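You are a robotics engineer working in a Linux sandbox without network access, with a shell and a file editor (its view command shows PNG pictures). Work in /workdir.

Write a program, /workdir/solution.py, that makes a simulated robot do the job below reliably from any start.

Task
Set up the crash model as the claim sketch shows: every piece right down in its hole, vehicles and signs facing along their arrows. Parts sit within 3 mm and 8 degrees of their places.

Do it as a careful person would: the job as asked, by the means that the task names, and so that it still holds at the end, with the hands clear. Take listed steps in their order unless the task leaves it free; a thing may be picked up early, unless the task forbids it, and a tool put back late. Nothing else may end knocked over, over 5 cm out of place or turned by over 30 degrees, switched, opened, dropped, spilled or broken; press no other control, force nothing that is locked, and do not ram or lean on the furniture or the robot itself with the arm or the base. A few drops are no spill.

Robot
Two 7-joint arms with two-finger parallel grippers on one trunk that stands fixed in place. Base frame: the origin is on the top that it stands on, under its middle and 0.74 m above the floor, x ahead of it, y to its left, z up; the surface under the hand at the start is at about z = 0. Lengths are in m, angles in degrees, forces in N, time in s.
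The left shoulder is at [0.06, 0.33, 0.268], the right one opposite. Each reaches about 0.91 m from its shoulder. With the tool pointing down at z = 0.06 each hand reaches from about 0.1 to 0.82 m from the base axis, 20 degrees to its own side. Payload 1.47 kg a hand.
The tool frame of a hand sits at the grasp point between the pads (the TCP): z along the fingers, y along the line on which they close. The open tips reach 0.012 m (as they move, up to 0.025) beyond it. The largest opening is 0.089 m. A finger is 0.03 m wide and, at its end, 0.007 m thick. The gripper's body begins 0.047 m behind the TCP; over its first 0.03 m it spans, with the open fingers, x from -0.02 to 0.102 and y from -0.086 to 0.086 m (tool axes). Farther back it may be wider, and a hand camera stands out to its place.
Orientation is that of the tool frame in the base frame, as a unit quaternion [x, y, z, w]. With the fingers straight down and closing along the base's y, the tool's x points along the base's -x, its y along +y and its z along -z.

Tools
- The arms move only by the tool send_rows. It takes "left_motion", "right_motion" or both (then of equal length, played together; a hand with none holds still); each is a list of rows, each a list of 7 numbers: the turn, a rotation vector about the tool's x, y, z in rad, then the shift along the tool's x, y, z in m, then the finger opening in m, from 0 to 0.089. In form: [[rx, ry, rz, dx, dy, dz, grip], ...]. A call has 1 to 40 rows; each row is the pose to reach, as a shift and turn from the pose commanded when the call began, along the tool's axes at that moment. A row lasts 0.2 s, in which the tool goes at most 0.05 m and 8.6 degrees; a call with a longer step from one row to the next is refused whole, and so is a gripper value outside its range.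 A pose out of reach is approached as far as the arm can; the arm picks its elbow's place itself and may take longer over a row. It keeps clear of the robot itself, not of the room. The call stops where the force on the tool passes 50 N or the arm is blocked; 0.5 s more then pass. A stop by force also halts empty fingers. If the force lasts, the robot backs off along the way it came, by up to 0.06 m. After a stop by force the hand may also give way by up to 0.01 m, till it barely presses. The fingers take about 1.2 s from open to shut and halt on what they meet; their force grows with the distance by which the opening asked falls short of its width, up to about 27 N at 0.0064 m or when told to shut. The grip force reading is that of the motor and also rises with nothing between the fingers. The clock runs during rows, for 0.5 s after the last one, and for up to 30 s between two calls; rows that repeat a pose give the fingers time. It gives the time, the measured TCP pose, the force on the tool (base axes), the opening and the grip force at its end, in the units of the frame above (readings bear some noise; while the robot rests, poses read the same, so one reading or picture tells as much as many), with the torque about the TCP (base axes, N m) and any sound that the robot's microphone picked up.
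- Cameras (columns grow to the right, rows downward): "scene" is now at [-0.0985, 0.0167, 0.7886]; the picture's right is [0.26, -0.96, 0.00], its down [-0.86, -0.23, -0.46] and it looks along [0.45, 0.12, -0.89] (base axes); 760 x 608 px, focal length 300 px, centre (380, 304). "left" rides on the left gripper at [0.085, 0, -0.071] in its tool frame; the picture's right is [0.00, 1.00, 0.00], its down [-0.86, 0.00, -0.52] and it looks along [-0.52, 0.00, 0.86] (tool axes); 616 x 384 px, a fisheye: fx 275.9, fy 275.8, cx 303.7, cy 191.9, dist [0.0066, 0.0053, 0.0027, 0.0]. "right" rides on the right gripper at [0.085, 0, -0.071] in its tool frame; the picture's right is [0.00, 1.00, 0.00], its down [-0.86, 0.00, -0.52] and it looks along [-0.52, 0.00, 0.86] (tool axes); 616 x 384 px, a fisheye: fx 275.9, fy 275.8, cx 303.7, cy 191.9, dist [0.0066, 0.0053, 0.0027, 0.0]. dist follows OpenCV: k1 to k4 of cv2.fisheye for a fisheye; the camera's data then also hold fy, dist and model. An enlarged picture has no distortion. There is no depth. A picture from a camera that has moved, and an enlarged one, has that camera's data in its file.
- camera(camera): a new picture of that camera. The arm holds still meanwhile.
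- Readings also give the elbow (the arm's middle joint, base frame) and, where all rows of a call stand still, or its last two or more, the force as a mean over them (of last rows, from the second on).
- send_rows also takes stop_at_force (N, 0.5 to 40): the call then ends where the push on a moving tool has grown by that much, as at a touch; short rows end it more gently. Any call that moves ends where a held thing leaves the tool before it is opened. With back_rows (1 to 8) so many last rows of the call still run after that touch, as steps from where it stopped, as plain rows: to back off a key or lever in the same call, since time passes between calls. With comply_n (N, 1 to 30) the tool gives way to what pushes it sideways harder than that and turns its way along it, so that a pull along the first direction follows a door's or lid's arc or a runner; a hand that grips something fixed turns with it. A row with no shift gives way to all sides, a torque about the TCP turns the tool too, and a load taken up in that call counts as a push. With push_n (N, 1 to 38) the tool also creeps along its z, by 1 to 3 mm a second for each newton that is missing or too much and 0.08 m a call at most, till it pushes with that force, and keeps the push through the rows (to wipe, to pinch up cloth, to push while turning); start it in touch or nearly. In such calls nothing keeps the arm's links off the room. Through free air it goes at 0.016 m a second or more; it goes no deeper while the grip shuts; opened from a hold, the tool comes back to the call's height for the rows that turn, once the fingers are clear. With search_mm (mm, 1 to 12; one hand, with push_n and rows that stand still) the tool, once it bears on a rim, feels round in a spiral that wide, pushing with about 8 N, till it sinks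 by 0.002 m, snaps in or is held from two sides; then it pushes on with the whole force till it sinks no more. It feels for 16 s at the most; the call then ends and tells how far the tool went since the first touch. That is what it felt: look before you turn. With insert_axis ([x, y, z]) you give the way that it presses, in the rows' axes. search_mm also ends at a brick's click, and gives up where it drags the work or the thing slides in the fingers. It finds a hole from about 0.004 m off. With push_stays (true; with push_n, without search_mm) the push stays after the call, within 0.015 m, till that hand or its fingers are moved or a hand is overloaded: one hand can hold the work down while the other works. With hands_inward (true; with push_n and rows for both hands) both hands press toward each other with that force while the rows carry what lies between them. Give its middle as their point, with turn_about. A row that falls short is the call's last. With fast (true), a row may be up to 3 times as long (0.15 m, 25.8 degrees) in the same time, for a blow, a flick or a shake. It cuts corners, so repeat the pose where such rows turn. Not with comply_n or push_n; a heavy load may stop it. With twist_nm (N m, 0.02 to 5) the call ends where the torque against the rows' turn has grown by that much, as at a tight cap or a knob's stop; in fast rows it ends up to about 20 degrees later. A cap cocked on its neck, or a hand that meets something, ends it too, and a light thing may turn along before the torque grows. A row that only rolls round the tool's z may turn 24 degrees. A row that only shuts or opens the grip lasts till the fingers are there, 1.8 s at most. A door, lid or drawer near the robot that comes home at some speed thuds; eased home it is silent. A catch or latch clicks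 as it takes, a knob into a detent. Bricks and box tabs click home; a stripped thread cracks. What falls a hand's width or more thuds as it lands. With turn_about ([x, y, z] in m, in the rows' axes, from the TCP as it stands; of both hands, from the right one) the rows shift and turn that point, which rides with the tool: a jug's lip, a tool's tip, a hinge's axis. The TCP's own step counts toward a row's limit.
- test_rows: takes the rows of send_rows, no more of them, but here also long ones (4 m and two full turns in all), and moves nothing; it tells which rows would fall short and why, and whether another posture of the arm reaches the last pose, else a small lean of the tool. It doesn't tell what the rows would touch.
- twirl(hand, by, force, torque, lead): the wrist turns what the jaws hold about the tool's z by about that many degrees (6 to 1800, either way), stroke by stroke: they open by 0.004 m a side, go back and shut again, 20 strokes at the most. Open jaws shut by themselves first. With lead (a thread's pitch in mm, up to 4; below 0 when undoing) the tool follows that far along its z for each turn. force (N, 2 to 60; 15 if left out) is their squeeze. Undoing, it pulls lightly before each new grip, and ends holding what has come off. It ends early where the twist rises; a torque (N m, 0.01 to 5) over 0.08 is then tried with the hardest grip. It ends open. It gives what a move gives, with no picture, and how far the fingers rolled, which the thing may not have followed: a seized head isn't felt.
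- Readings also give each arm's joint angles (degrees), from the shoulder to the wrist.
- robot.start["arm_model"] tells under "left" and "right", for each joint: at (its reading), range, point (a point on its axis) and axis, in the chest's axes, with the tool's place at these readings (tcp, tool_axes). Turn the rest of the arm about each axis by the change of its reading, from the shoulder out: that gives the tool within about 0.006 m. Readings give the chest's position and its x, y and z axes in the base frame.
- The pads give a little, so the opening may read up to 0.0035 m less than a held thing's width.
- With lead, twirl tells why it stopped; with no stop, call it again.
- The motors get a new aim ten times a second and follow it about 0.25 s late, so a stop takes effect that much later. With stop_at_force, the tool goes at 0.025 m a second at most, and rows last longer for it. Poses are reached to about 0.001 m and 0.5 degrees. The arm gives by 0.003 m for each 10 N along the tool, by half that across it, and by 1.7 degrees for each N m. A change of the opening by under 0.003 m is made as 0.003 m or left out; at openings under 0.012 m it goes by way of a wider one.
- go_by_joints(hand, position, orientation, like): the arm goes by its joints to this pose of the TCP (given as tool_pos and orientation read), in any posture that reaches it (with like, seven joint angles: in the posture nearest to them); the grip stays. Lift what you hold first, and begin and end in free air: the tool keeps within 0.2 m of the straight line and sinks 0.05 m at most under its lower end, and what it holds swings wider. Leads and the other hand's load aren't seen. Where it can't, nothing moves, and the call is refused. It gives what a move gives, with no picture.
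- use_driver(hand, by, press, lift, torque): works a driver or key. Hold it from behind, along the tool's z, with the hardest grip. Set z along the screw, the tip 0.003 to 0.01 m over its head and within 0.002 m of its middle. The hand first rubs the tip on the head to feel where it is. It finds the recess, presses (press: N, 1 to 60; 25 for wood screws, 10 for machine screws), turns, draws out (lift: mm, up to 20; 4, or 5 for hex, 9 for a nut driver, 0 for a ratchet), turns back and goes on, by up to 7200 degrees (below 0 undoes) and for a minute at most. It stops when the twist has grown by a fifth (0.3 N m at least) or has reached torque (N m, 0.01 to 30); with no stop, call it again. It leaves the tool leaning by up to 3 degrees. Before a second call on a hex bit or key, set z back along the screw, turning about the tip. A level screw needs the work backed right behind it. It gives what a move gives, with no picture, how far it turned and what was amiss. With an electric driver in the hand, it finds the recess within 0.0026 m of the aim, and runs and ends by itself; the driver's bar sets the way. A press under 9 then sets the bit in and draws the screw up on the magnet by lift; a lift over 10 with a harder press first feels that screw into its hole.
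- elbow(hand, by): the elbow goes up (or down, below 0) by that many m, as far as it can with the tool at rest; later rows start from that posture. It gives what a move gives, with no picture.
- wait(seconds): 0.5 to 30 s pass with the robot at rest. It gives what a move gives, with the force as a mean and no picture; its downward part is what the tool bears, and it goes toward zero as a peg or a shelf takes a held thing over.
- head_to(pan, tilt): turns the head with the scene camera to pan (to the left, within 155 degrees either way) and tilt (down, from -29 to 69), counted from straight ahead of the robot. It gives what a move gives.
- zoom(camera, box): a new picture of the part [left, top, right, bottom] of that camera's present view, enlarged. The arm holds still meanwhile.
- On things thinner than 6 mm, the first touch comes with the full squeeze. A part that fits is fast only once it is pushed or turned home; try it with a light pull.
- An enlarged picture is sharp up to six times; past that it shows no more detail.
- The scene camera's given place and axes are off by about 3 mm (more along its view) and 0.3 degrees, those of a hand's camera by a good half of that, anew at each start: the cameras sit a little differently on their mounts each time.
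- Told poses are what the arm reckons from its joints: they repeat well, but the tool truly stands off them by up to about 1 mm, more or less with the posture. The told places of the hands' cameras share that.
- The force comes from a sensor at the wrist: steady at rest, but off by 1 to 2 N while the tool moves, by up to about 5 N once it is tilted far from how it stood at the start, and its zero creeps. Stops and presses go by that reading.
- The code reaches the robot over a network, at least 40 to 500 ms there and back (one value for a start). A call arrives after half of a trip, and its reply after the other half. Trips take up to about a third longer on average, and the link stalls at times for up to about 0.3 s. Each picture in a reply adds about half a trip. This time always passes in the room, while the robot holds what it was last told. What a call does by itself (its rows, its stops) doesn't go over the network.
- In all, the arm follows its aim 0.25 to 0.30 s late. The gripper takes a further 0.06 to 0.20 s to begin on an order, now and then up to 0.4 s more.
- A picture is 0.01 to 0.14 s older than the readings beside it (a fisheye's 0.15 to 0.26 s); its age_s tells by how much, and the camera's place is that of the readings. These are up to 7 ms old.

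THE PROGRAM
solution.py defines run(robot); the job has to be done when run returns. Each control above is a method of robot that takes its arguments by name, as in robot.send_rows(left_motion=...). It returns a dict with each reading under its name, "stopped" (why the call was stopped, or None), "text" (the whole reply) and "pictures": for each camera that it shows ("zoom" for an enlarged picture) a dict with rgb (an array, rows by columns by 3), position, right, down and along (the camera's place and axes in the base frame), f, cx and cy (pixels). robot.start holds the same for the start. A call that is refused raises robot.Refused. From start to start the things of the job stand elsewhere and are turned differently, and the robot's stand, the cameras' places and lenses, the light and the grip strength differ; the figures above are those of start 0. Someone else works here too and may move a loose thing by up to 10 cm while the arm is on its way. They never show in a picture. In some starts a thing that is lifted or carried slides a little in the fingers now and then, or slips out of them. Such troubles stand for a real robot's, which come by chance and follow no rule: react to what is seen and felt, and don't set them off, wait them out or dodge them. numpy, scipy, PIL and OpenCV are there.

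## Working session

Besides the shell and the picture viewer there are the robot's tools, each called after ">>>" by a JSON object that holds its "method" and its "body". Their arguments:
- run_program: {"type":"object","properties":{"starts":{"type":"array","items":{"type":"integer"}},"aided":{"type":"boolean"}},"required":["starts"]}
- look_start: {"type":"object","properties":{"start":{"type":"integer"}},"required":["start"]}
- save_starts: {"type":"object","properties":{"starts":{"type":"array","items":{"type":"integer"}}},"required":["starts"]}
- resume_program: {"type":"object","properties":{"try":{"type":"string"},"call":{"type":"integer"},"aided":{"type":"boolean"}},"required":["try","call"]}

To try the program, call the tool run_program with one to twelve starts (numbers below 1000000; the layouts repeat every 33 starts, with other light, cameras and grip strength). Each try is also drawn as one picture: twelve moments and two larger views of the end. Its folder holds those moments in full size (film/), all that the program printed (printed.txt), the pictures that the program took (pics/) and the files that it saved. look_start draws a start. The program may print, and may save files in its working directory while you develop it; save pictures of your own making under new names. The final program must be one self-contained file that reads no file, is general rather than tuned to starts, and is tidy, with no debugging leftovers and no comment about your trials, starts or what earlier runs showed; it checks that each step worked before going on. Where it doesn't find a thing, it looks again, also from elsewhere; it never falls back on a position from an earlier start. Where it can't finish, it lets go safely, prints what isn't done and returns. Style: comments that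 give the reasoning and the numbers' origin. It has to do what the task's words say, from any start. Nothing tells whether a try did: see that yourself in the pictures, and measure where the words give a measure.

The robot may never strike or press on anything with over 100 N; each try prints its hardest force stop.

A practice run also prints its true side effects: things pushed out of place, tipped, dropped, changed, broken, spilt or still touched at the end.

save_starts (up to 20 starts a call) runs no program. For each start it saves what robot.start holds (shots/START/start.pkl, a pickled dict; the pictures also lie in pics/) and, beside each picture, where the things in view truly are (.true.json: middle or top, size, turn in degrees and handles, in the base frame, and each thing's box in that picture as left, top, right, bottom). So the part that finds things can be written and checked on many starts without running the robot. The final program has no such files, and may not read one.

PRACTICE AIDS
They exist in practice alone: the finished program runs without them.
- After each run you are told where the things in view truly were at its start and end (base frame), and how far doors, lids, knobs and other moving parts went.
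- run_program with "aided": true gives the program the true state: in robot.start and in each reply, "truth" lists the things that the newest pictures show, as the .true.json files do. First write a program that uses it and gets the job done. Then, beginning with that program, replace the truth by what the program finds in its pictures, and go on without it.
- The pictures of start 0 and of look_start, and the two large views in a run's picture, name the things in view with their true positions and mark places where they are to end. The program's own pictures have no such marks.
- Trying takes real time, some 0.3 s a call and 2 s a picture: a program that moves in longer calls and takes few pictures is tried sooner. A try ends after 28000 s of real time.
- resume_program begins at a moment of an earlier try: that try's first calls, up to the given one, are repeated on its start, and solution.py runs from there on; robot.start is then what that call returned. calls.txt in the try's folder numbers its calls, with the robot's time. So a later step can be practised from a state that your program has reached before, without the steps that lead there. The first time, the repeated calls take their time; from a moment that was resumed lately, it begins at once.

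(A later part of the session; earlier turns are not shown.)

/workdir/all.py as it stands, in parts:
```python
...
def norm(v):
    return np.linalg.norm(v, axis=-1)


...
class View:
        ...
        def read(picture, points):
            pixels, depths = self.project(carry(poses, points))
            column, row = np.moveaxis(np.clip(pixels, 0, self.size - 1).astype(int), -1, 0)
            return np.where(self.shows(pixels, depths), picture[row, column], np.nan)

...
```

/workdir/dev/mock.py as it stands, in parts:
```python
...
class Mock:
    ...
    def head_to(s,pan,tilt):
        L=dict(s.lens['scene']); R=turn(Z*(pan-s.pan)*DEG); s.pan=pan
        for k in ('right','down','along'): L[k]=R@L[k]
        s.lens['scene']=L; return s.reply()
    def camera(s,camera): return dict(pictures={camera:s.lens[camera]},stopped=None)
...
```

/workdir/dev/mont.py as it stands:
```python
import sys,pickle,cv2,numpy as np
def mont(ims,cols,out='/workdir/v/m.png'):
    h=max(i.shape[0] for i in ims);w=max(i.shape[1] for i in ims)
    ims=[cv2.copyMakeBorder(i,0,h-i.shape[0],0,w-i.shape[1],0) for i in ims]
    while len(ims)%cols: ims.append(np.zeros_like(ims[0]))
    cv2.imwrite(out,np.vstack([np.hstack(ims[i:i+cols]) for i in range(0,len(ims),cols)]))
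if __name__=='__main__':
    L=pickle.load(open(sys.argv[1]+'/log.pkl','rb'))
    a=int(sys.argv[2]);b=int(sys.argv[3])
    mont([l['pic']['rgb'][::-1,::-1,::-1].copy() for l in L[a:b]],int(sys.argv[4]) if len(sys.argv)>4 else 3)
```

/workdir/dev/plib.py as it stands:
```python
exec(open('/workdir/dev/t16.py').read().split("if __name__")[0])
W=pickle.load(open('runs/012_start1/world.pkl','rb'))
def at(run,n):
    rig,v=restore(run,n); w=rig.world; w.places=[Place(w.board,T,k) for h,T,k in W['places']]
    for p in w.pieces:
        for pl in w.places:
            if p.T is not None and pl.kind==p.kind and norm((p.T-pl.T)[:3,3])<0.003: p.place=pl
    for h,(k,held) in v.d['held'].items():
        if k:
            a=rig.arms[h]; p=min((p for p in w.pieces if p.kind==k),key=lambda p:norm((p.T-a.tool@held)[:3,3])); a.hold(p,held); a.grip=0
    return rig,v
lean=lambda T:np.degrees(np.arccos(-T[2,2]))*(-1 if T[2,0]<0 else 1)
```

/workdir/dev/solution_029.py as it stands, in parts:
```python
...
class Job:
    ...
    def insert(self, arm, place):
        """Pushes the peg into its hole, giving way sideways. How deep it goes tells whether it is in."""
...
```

View /workdir/runs/029_start178/film.png

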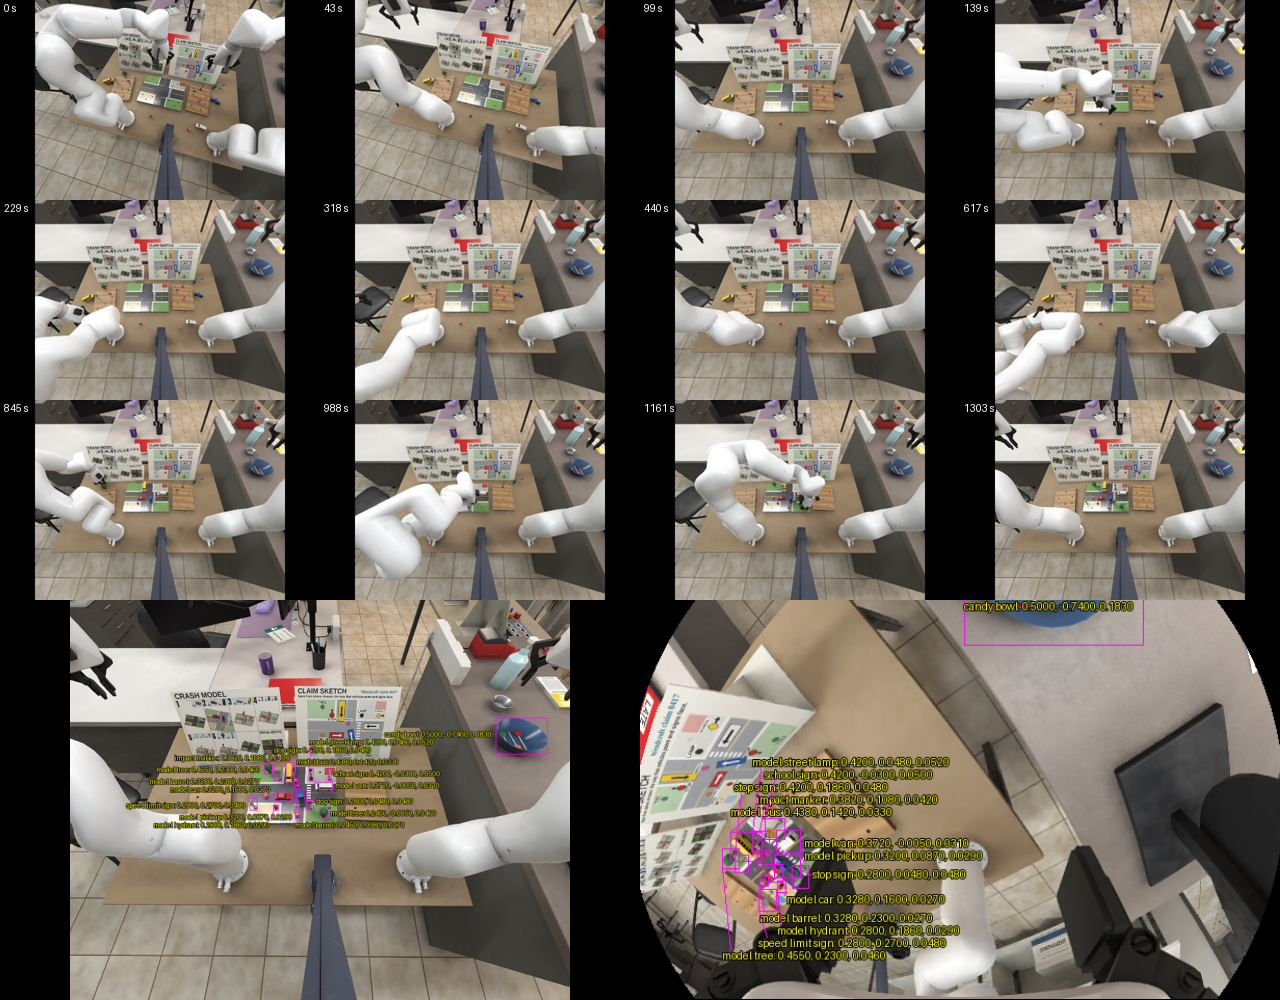

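```bash
cd /workdir; ls pics start0 shots/5 shots/5/pics; cat > /tmp/t6.py <<'E'
exec(open('/workdir/dev/plib.py').read())
ims=[]
for s in range(33):
    j=json.load(open('shots/%d/pics/000_scene.json'%s)); 
    print(s,np.round(j['position'],2),np.round(j['along'],2),end=' | ')
E
python /tmp/t6.py; ls runs/027_start117/pics | head -20
```

```text
pics:

shots/5:
pics
start.pkl

shots/5/pics:
000_left.json
000_left.png
000_left.true.json
000_right.json
000_right.png
000_right.true.json
000_scene.json
000_scene.png
000_scene.true.json

start0:
pics
0 [-0.1   0.02  0.79] [ 0.45  0.12 -0.89] | 1 [-0.1   0.02  0.79] [ 0.42  0.11 -0.9 ] | 2 [-0.09 -0.    0.79] [ 0.49 -0.01 -0.87] | 3 [-0.1   0.01  0.79] [ 0.44  0.05 -0.9 ] | 4 [-0.1   0.01  0.79] [ 0.43  0.07 -0.9 ] | 5 [-0.1   0.02  0.79] [ 0.43  0.18 -0.88] | 6 [-0.1   0.01  0.78] [ 0.39  0.1  -0.91] | 7 [-0.1   0.01  0.79] [ 0.43  0.06 -0.9 ] | 8 [-0.1   0.01  0.79] [ 0.44  0.1  -0.89] | 9 [-0.1   0.    0.79] [ 0.46  0.03 -0.89] | 10 [-0.1   0.01  0.79] [ 0.46  0.07 -0.88] | 11 [-0.1   0.02  0.79] [ 0.39  0.16 -0.91] | 12 [-0.1   0.    0.79] [ 0.46  0.03 -0.89] | 13 [-0.1   0.01  0.79] [ 0.43  0.1  -0.9 ] | 14 [-0.1  -0.    0.79] [ 0.44 -0.01 -0.9 ] | 15 [-0.1  -0.    0.78] [ 0.4  -0.01 -0.92] | 16 [-0.1   0.02  0.79] [ 0.46  0.14 -0.88] | 17 [-0.1  -0.02  0.79] [ 0.47 -0.13 -0.87] | 18 [-0.1   0.02  0.78] [ 0.38  0.14 -0.91] | 19 [-0.1   0.01  0.79] [ 0.46  0.08 -0.89] | 20 [-0.1   0.01  0.79] [ 0.41  0.06 -0.91] | 21 [-0.1   0.01  0.79] [ 0.46  0.08 -0.89] | 22 [-0.1  -0.01  0.79] [ 0.44 -0.07 -0.9 ] | 23 [-0.1   0.01  0.79] [ 0.43  0.11 -0.9 ] | 24 [-0.1  -0.01  0.79] [ 0.46 -0.08 -0.89] | 25 [-0.1  -0.    0.78] [ 0.4  -0.01 -0.92] | 26 [-0.1   0.01  0.79] [ 0.45  0.07 -0.89] | 27 [-0.1  -0.01  0.79] [ 0.44 -0.04 -0.9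 ] | 28 [-0.1   0.01  0.79] [ 0.44  0.05 -0.9 ] | 29 [-0.1   0.    0.79] [ 0.48  0.02 -0.88] | 30 [-0.1   0.01  0.79] [ 0.44  0.04 -0.9 ] | 31 [-0.1  -0.    0.78] [ 0.4  -0.01 -0.92] | 32 [-0.11  0.02  0.78] [ 0.35  0.11 -0.93] | 000_left.json
000_left.png
000_right.json
000_right.png
000_scene.json
000_scene.png
013_zoom.json
013_zoom.png
016_scene.json
016_scene.png
017_zoom.json
017_zoom.png
019_scene.json
019_scene.png
020_zoom.json
020_zoom.png
022_scene.json
022_scene.png
023_zoom.json
023_zoom.png
```

```bash
cd /workdir; cat > solution.py <<'E'
def run(robot):
    for pan in (-50, -90, -130, 60, 100, 140):
        robot.head_to(pan=pan, tilt=35)
        robot.camera(camera="scene")
E
```

```text
(no output)
```

>>> {"method": "run_program", "body": {"starts": [5,17], "aided": true}}

```text
start 5: the program ran to its end; ended at 15 s after 12 calls; force stops 0; side effects: none; picture: runs/030_start5/film.png
truly, at the start (base frame, m): model pickup middle [0.185, -0.104, 0.018], turned -125.0 degrees; model car middle [0.134, 0.451, 0.016], turned -178.0 degrees; model bus middle [0.178, 0.558, 0.014], turned 83.0 degrees; model van middle [0.342, -0.249, 0.019], turned 21.0 degrees; model barrel middle [0.359, 0.427, 0.016], turned 142.0 degrees; model barrel middle [0.285, -0.204, 0.016], turned -75.0 degrees; model hydrant middle [0.49, 0.43, 0.018], turned 60.0 degrees; impact marker middle [0.342, -0.076, 0.04], turned -91.0 degrees; stop sign middle [0.403, -0.021, 0.046], turned -91.0 degrees; stop sign middle [0.375, 0.477, 0.046], turned -90.0 degrees; speed limit sign middle [0.375, 0.587, 0.046], turned -90.0 degrees; school sign middle [0.446, -0.25, 0.039], turned -98.0 degrees; model street lamp middle [0.462, -0.077, 0.05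], turned -91.0 degrees; model tree middle [0.073, 0.113, 0.035], turned 51.0 degrees; model tree middle [0.384, 0.692, 0.035], turned 77.0 degrees; crossroads board middle [0.35, 0.22, 0.01], turned -90.0 degrees
truly, at the end (base frame, m): model pickup middle [0.185, -0.104, 0.018], turned -125.0 degrees; model car middle [0.134, 0.451, 0.016], turned -178.0 degrees; model bus middle [0.178, 0.558, 0.014], turned 83.0 degrees; model van middle [0.342, -0.249, 0.019], turned 21.0 degrees; model barrel middle [0.359, 0.427, 0.016], turned 142.0 degrees; model barrel middle [0.285, -0.204, 0.016], turned -75.0 degrees; model hydrant middle [0.49, 0.43, 0.018], turned 60.0 degrees; impact marker middle [0.342, -0.076, 0.04], turned -91.0 degrees; stop sign middle [0.403, -0.021, 0.046], turned -91.0 degrees; stop sign middle [0.375, 0.477, 0.046], turned -90.0 degrees; speed limit sign middle [0.375, 0.587, 0.046], turned -90.0 degrees; school sign middle [0.446, -0.25, 0.039], turned -98.0 degrees; model street lamp middle [0.462, -0.077, 0.05], turned -91.0 degrees; model tree middle [0.073, 0.113, 0.035], turned 51.0 degrees; model tree middle [0.384, 0.692, 0.035], turned 77.0 degrees; crossroads board middle [0.35, 0.22, 0.01], turned -90.0 degrees

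start 17: the program ran to its end; ended at 13 s after 12 calls; force stops 0; side effects: none; picture: runs/030_start17/film.png
truly, at the start (base frame, m): model pickup middle [0.137, -0.504, 0.018], turned -111.0 degrees; model car middle [0.149, -0.106, 0.016], turned -107.0 degrees; model bus middle [0.24, 0.287, 0.022], turned 7.0 degrees; model van middle [0.183, -0.627, 0.019], turned 31.0 degrees; model barrel middle [0.207, 0.095, 0.016], turned 124.0 degrees; model barrel middle [0.352, -0.397, 0.016], turned -96.0 degrees; model hydrant middle [0.184, -0.22, 0.018], turned -158.0 degrees; impact marker middle [0.315, -0.5, 0.04], turned -90.0 degrees; stop sign middle [0.375, -0.443, 0.046], turned -90.0 degrees; stop sign middle [0.419, 0.113, 0.046], turned -92.0 degrees; speed limit sign middle [0.423, 0.223, 0.046], turned -92.0 degrees; school sign middle [0.474, -0.559, 0.039], turned -23.0 degrees; model street lamp middle [0.435, -0.498, 0.05], turned -90.0 degrees; model tree middle [0.447, -0.668, 0.035], turned -125.0 degrees; model tree middle [0.167, 0.02, 0.035], turned -128.0 degrees; leaflet middle [0.627, 0.045, 0.133], turned -91.0 degrees
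truly, at the end (base frame, m): model pickup middle [0.137, -0.504, 0.018], turned -111.0 degrees; model car middle [0.149, -0.106, 0.016], turned -107.0 degrees; model bus middle [0.24, 0.287, 0.022], turned 7.0 degrees; model van middle [0.183, -0.627, 0.019], turned 31.0 degrees; model barrel middle [0.207, 0.095, 0.016], turned 124.0 degrees; model barrel middle [0.352, -0.397, 0.016], turned -96.0 degrees; model hydrant middle [0.184, -0.22, 0.018], turned -158.0 degrees; impact marker middle [0.315, -0.5, 0.04], turned -90.0 degrees; stop sign middle [0.375, -0.443, 0.046], turned -90.0 degrees; stop sign middle [0.419, 0.113, 0.046], turned -92.0 degrees; speed limit sign middle [0.423, 0.223, 0.046], turned -92.0 degrees; school sign middle [0.474, -0.559, 0.039], turned -23.0 degrees; model street lamp middle [0.435, -0.498, 0.05], turned -90.0 degrees; model tree middle [0.447, -0.668, 0.035], turned -125.0 degrees; model tree middle [0.167, 0.02, 0.035], turned -128.0 degrees; leaflet middle [0.627, 0.045, 0.133], turned -91.0 degrees
```

```bash
cd /workdir; cp dev/solution_029.py solution.py; ls runs/030_start5/pics | grep png; python - <<'E'
import cv2,glob,sys
sys.path.insert(0,'dev')
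from mont import mont
ims=[cv2.imread(f) for s in (5,17) for f in sorted(glob.glob('runs/030_start%d/pics/*_scene.png'%s))[-6:]]
mont([ims[k] for k in (0,1,2,6,7,8)],3)
import shutil; shutil.copy('v/m.png','v/m2.png')
mont([cv2.resize(ims[k],None,fx=.7,fy=.7) for k in (3,4,5,9,10,11)],3)
E
```

```text
000_left.png
000_right.png
000_scene.png
002_scene.png
004_scene.png
006_scene.png
008_scene.png
010_scene.png
012_scene.png
```

View /workdir/v/m2.png

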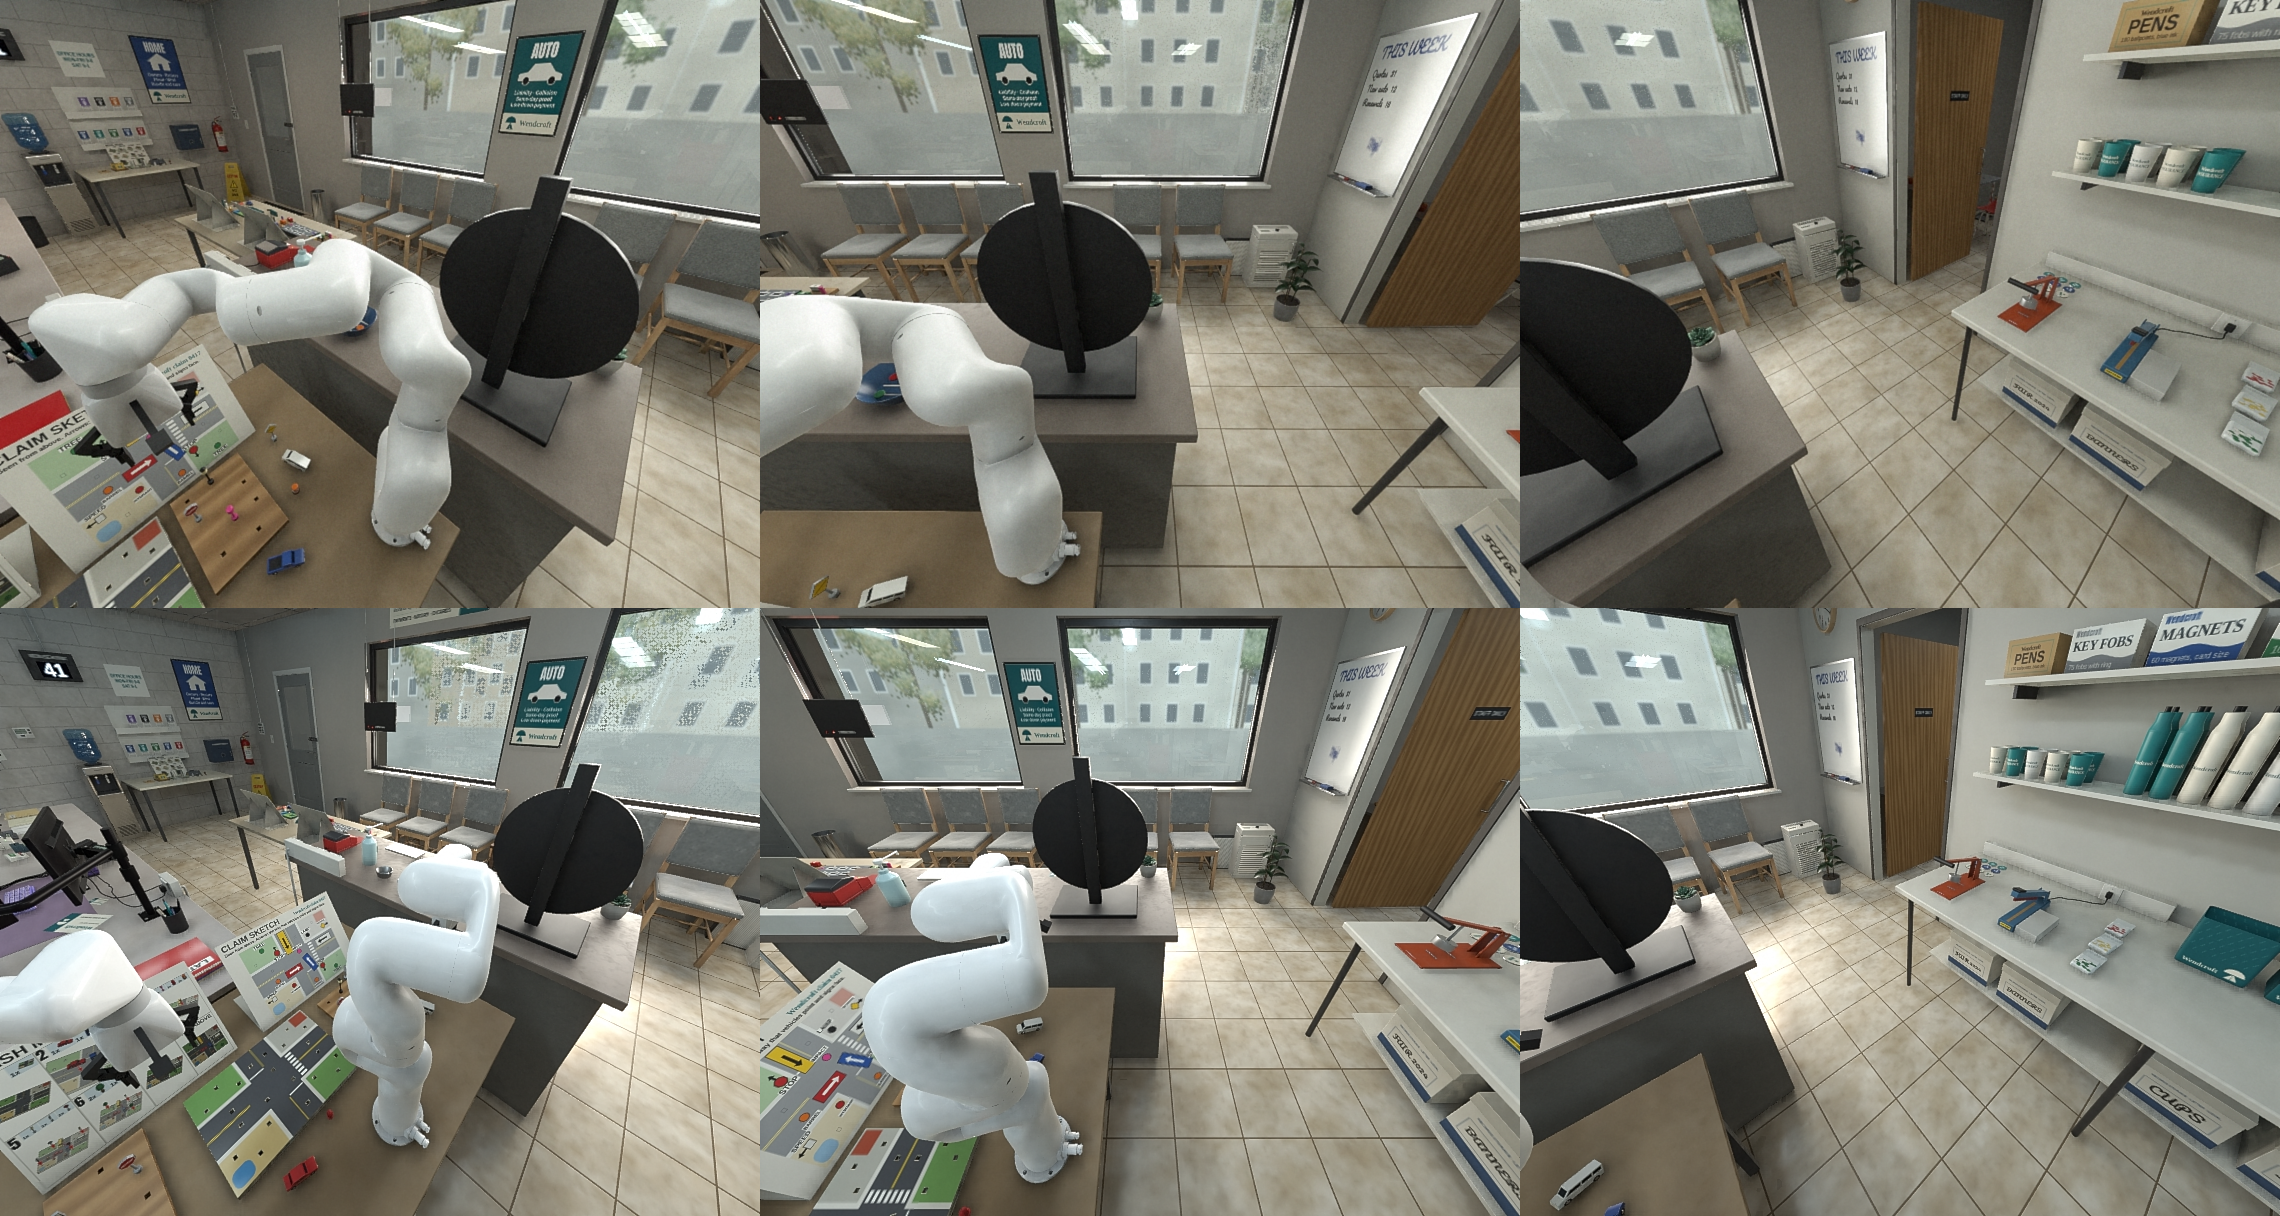

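View /workdir/v/m.png

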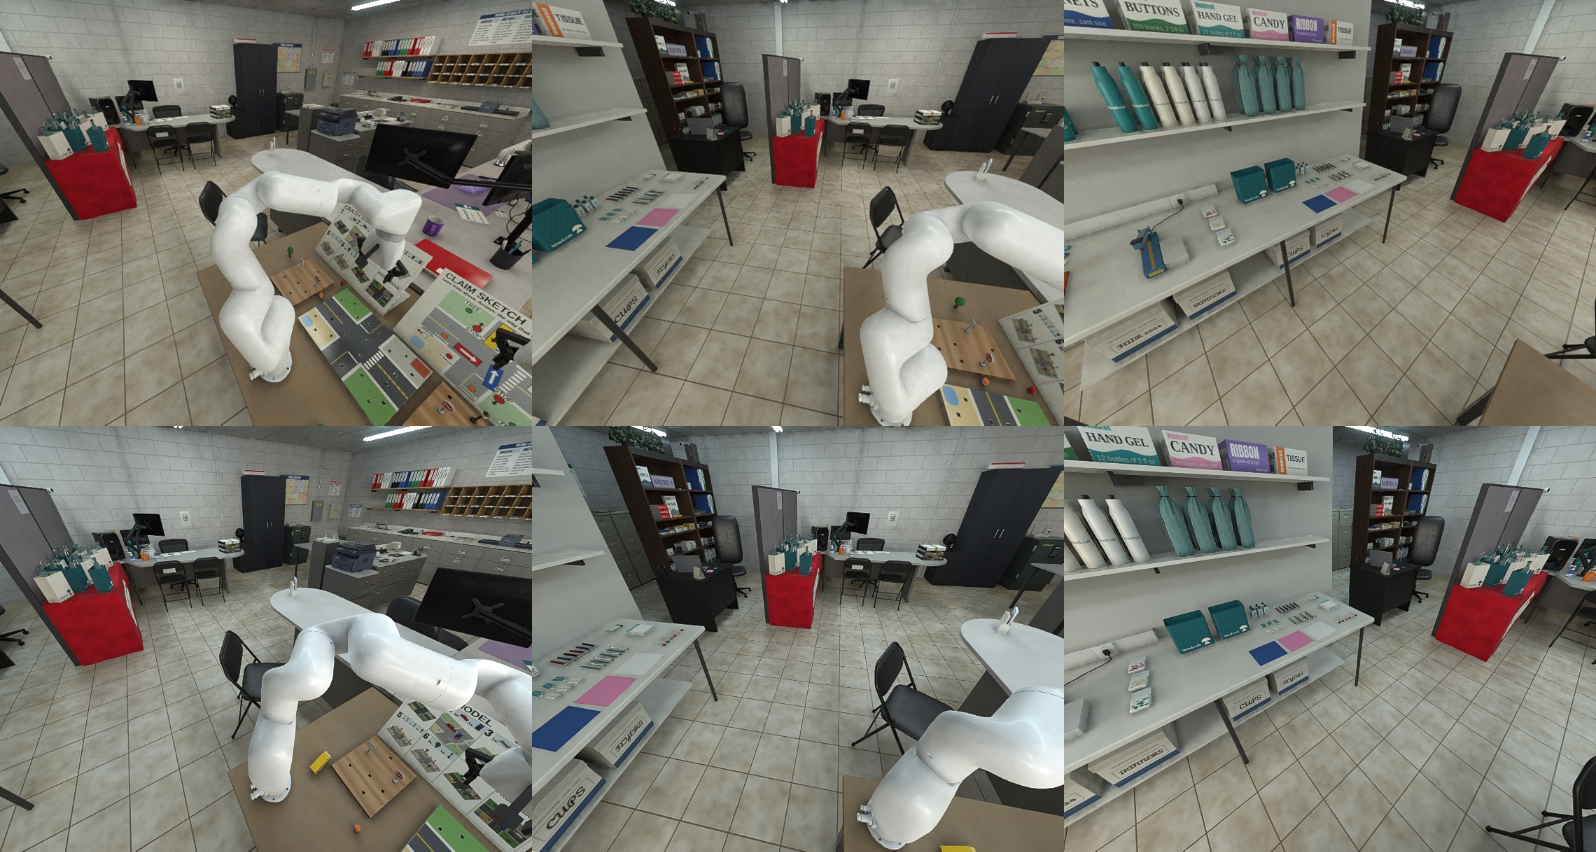

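```bash
cd /workdir; cat > /tmp/t7.py <<'E'
import json,numpy as np
np.set_printoptions(precision=3,suppress=True)
def ray(s,n,px,yb):
    j=json.load(open('runs/030_start%d/pics/%03d_scene.json'%(s,n)))
    d=np.array(j['along'])+np.array(j['right'])*(px[0]-j['cx'])/j['f']+np.array(j['down'])*(px[1]-j['cy'])/j['f']
    return np.array(j['position'])-[0,yb,0],d/np.linalg.norm(d)
def tri(rs):
    A=sum(np.eye(3)-np.outer(d,d) for o,d in rs); b=sum((np.eye(3)-np.outer(d,d))@o for o,d in rs)
    p=np.linalg.solve(A,b); return p,[round(np.linalg.norm(np.cross(p-o,d)),3) for o,d in rs]
for name,a,b in [('post top',(282,173),(321,150)),('post foot',(314,372),(334,293)),('disc l',(218,275),(273,232)),('disc r',(392,285),(388,238)),('base near r',(376,398),(377,309)),('counter corner',(436,436),(417,329))]:
    print(name,tri([ray(5,4,a,.22),ray(17,4,b,-.18)]))
for name,a,b in [('post top',(555,178),(588,156)),('post foot',(491,387),(532,316)),('bottle top',(301,241),(370,222)),('white box',(222,258),(315,243))]:
    print(name,tri([ray(5,2,a,.22),ray(17,2,b,-.18)]))
for name,a,b in [('monitor l bottom',(365/.7,172/.7),(413/.7,(628-426)/.7)),('monitor l top',(377/.7,122/.7),(428/.7,(567-426)/.7)),('chair',(208/.7,181/.7),(229/.7,(631-426)/.7))]:
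    print(name,tri([ray(5,8,a,.22),ray(17,8,b,-.18)]))
E
python /tmp/t7.py
```

```text
post top (array([ 0.021, -0.904,  0.703]), [np.float64(0.002), np.float64(0.002)])
post foot (array([ 0.022, -0.877,  0.199]), [np.float64(0.001), np.float64(0.001)])
disc l (array([ 0.281, -1.037,  0.401]), [np.float64(0.014), np.float64(0.014)])
disc r (array([-0.196, -1.117,  0.332]), [np.float64(0.001), np.float64(0.001)])
base near r (array([-0.148, -0.819,  0.163]), [np.float64(0.0), np.float64(0.0)])
counter corner (array([-0.295, -0.724,  0.143]), [np.float64(0.0), np.float64(0.0)])
post top (array([ 0.029, -0.952,  0.697]), [np.float64(0.002), np.float64(0.002)])
post foot (array([ 0.011, -0.883,  0.186]), [np.float64(0.001), np.float64(0.001)])
bottle top (array([ 0.852, -0.946,  0.337]), [np.float64(0.009), np.float64(0.009)])
white box (array([ 0.959, -0.675,  0.308]), [np.float64(0.03), np.float64(0.03)])
monitor l bottom (array([1.184, 0.715, 0.188]), [np.float64(0.016), np.float64(0.016)])
monitor l top (array([1.389, 0.865, 0.479]), [np.float64(0.01), np.float64(0.01)])
chair (array([0.237, 1.365, 0.09 ]), [np.float64(0.003), np.float64(0.003)])
```

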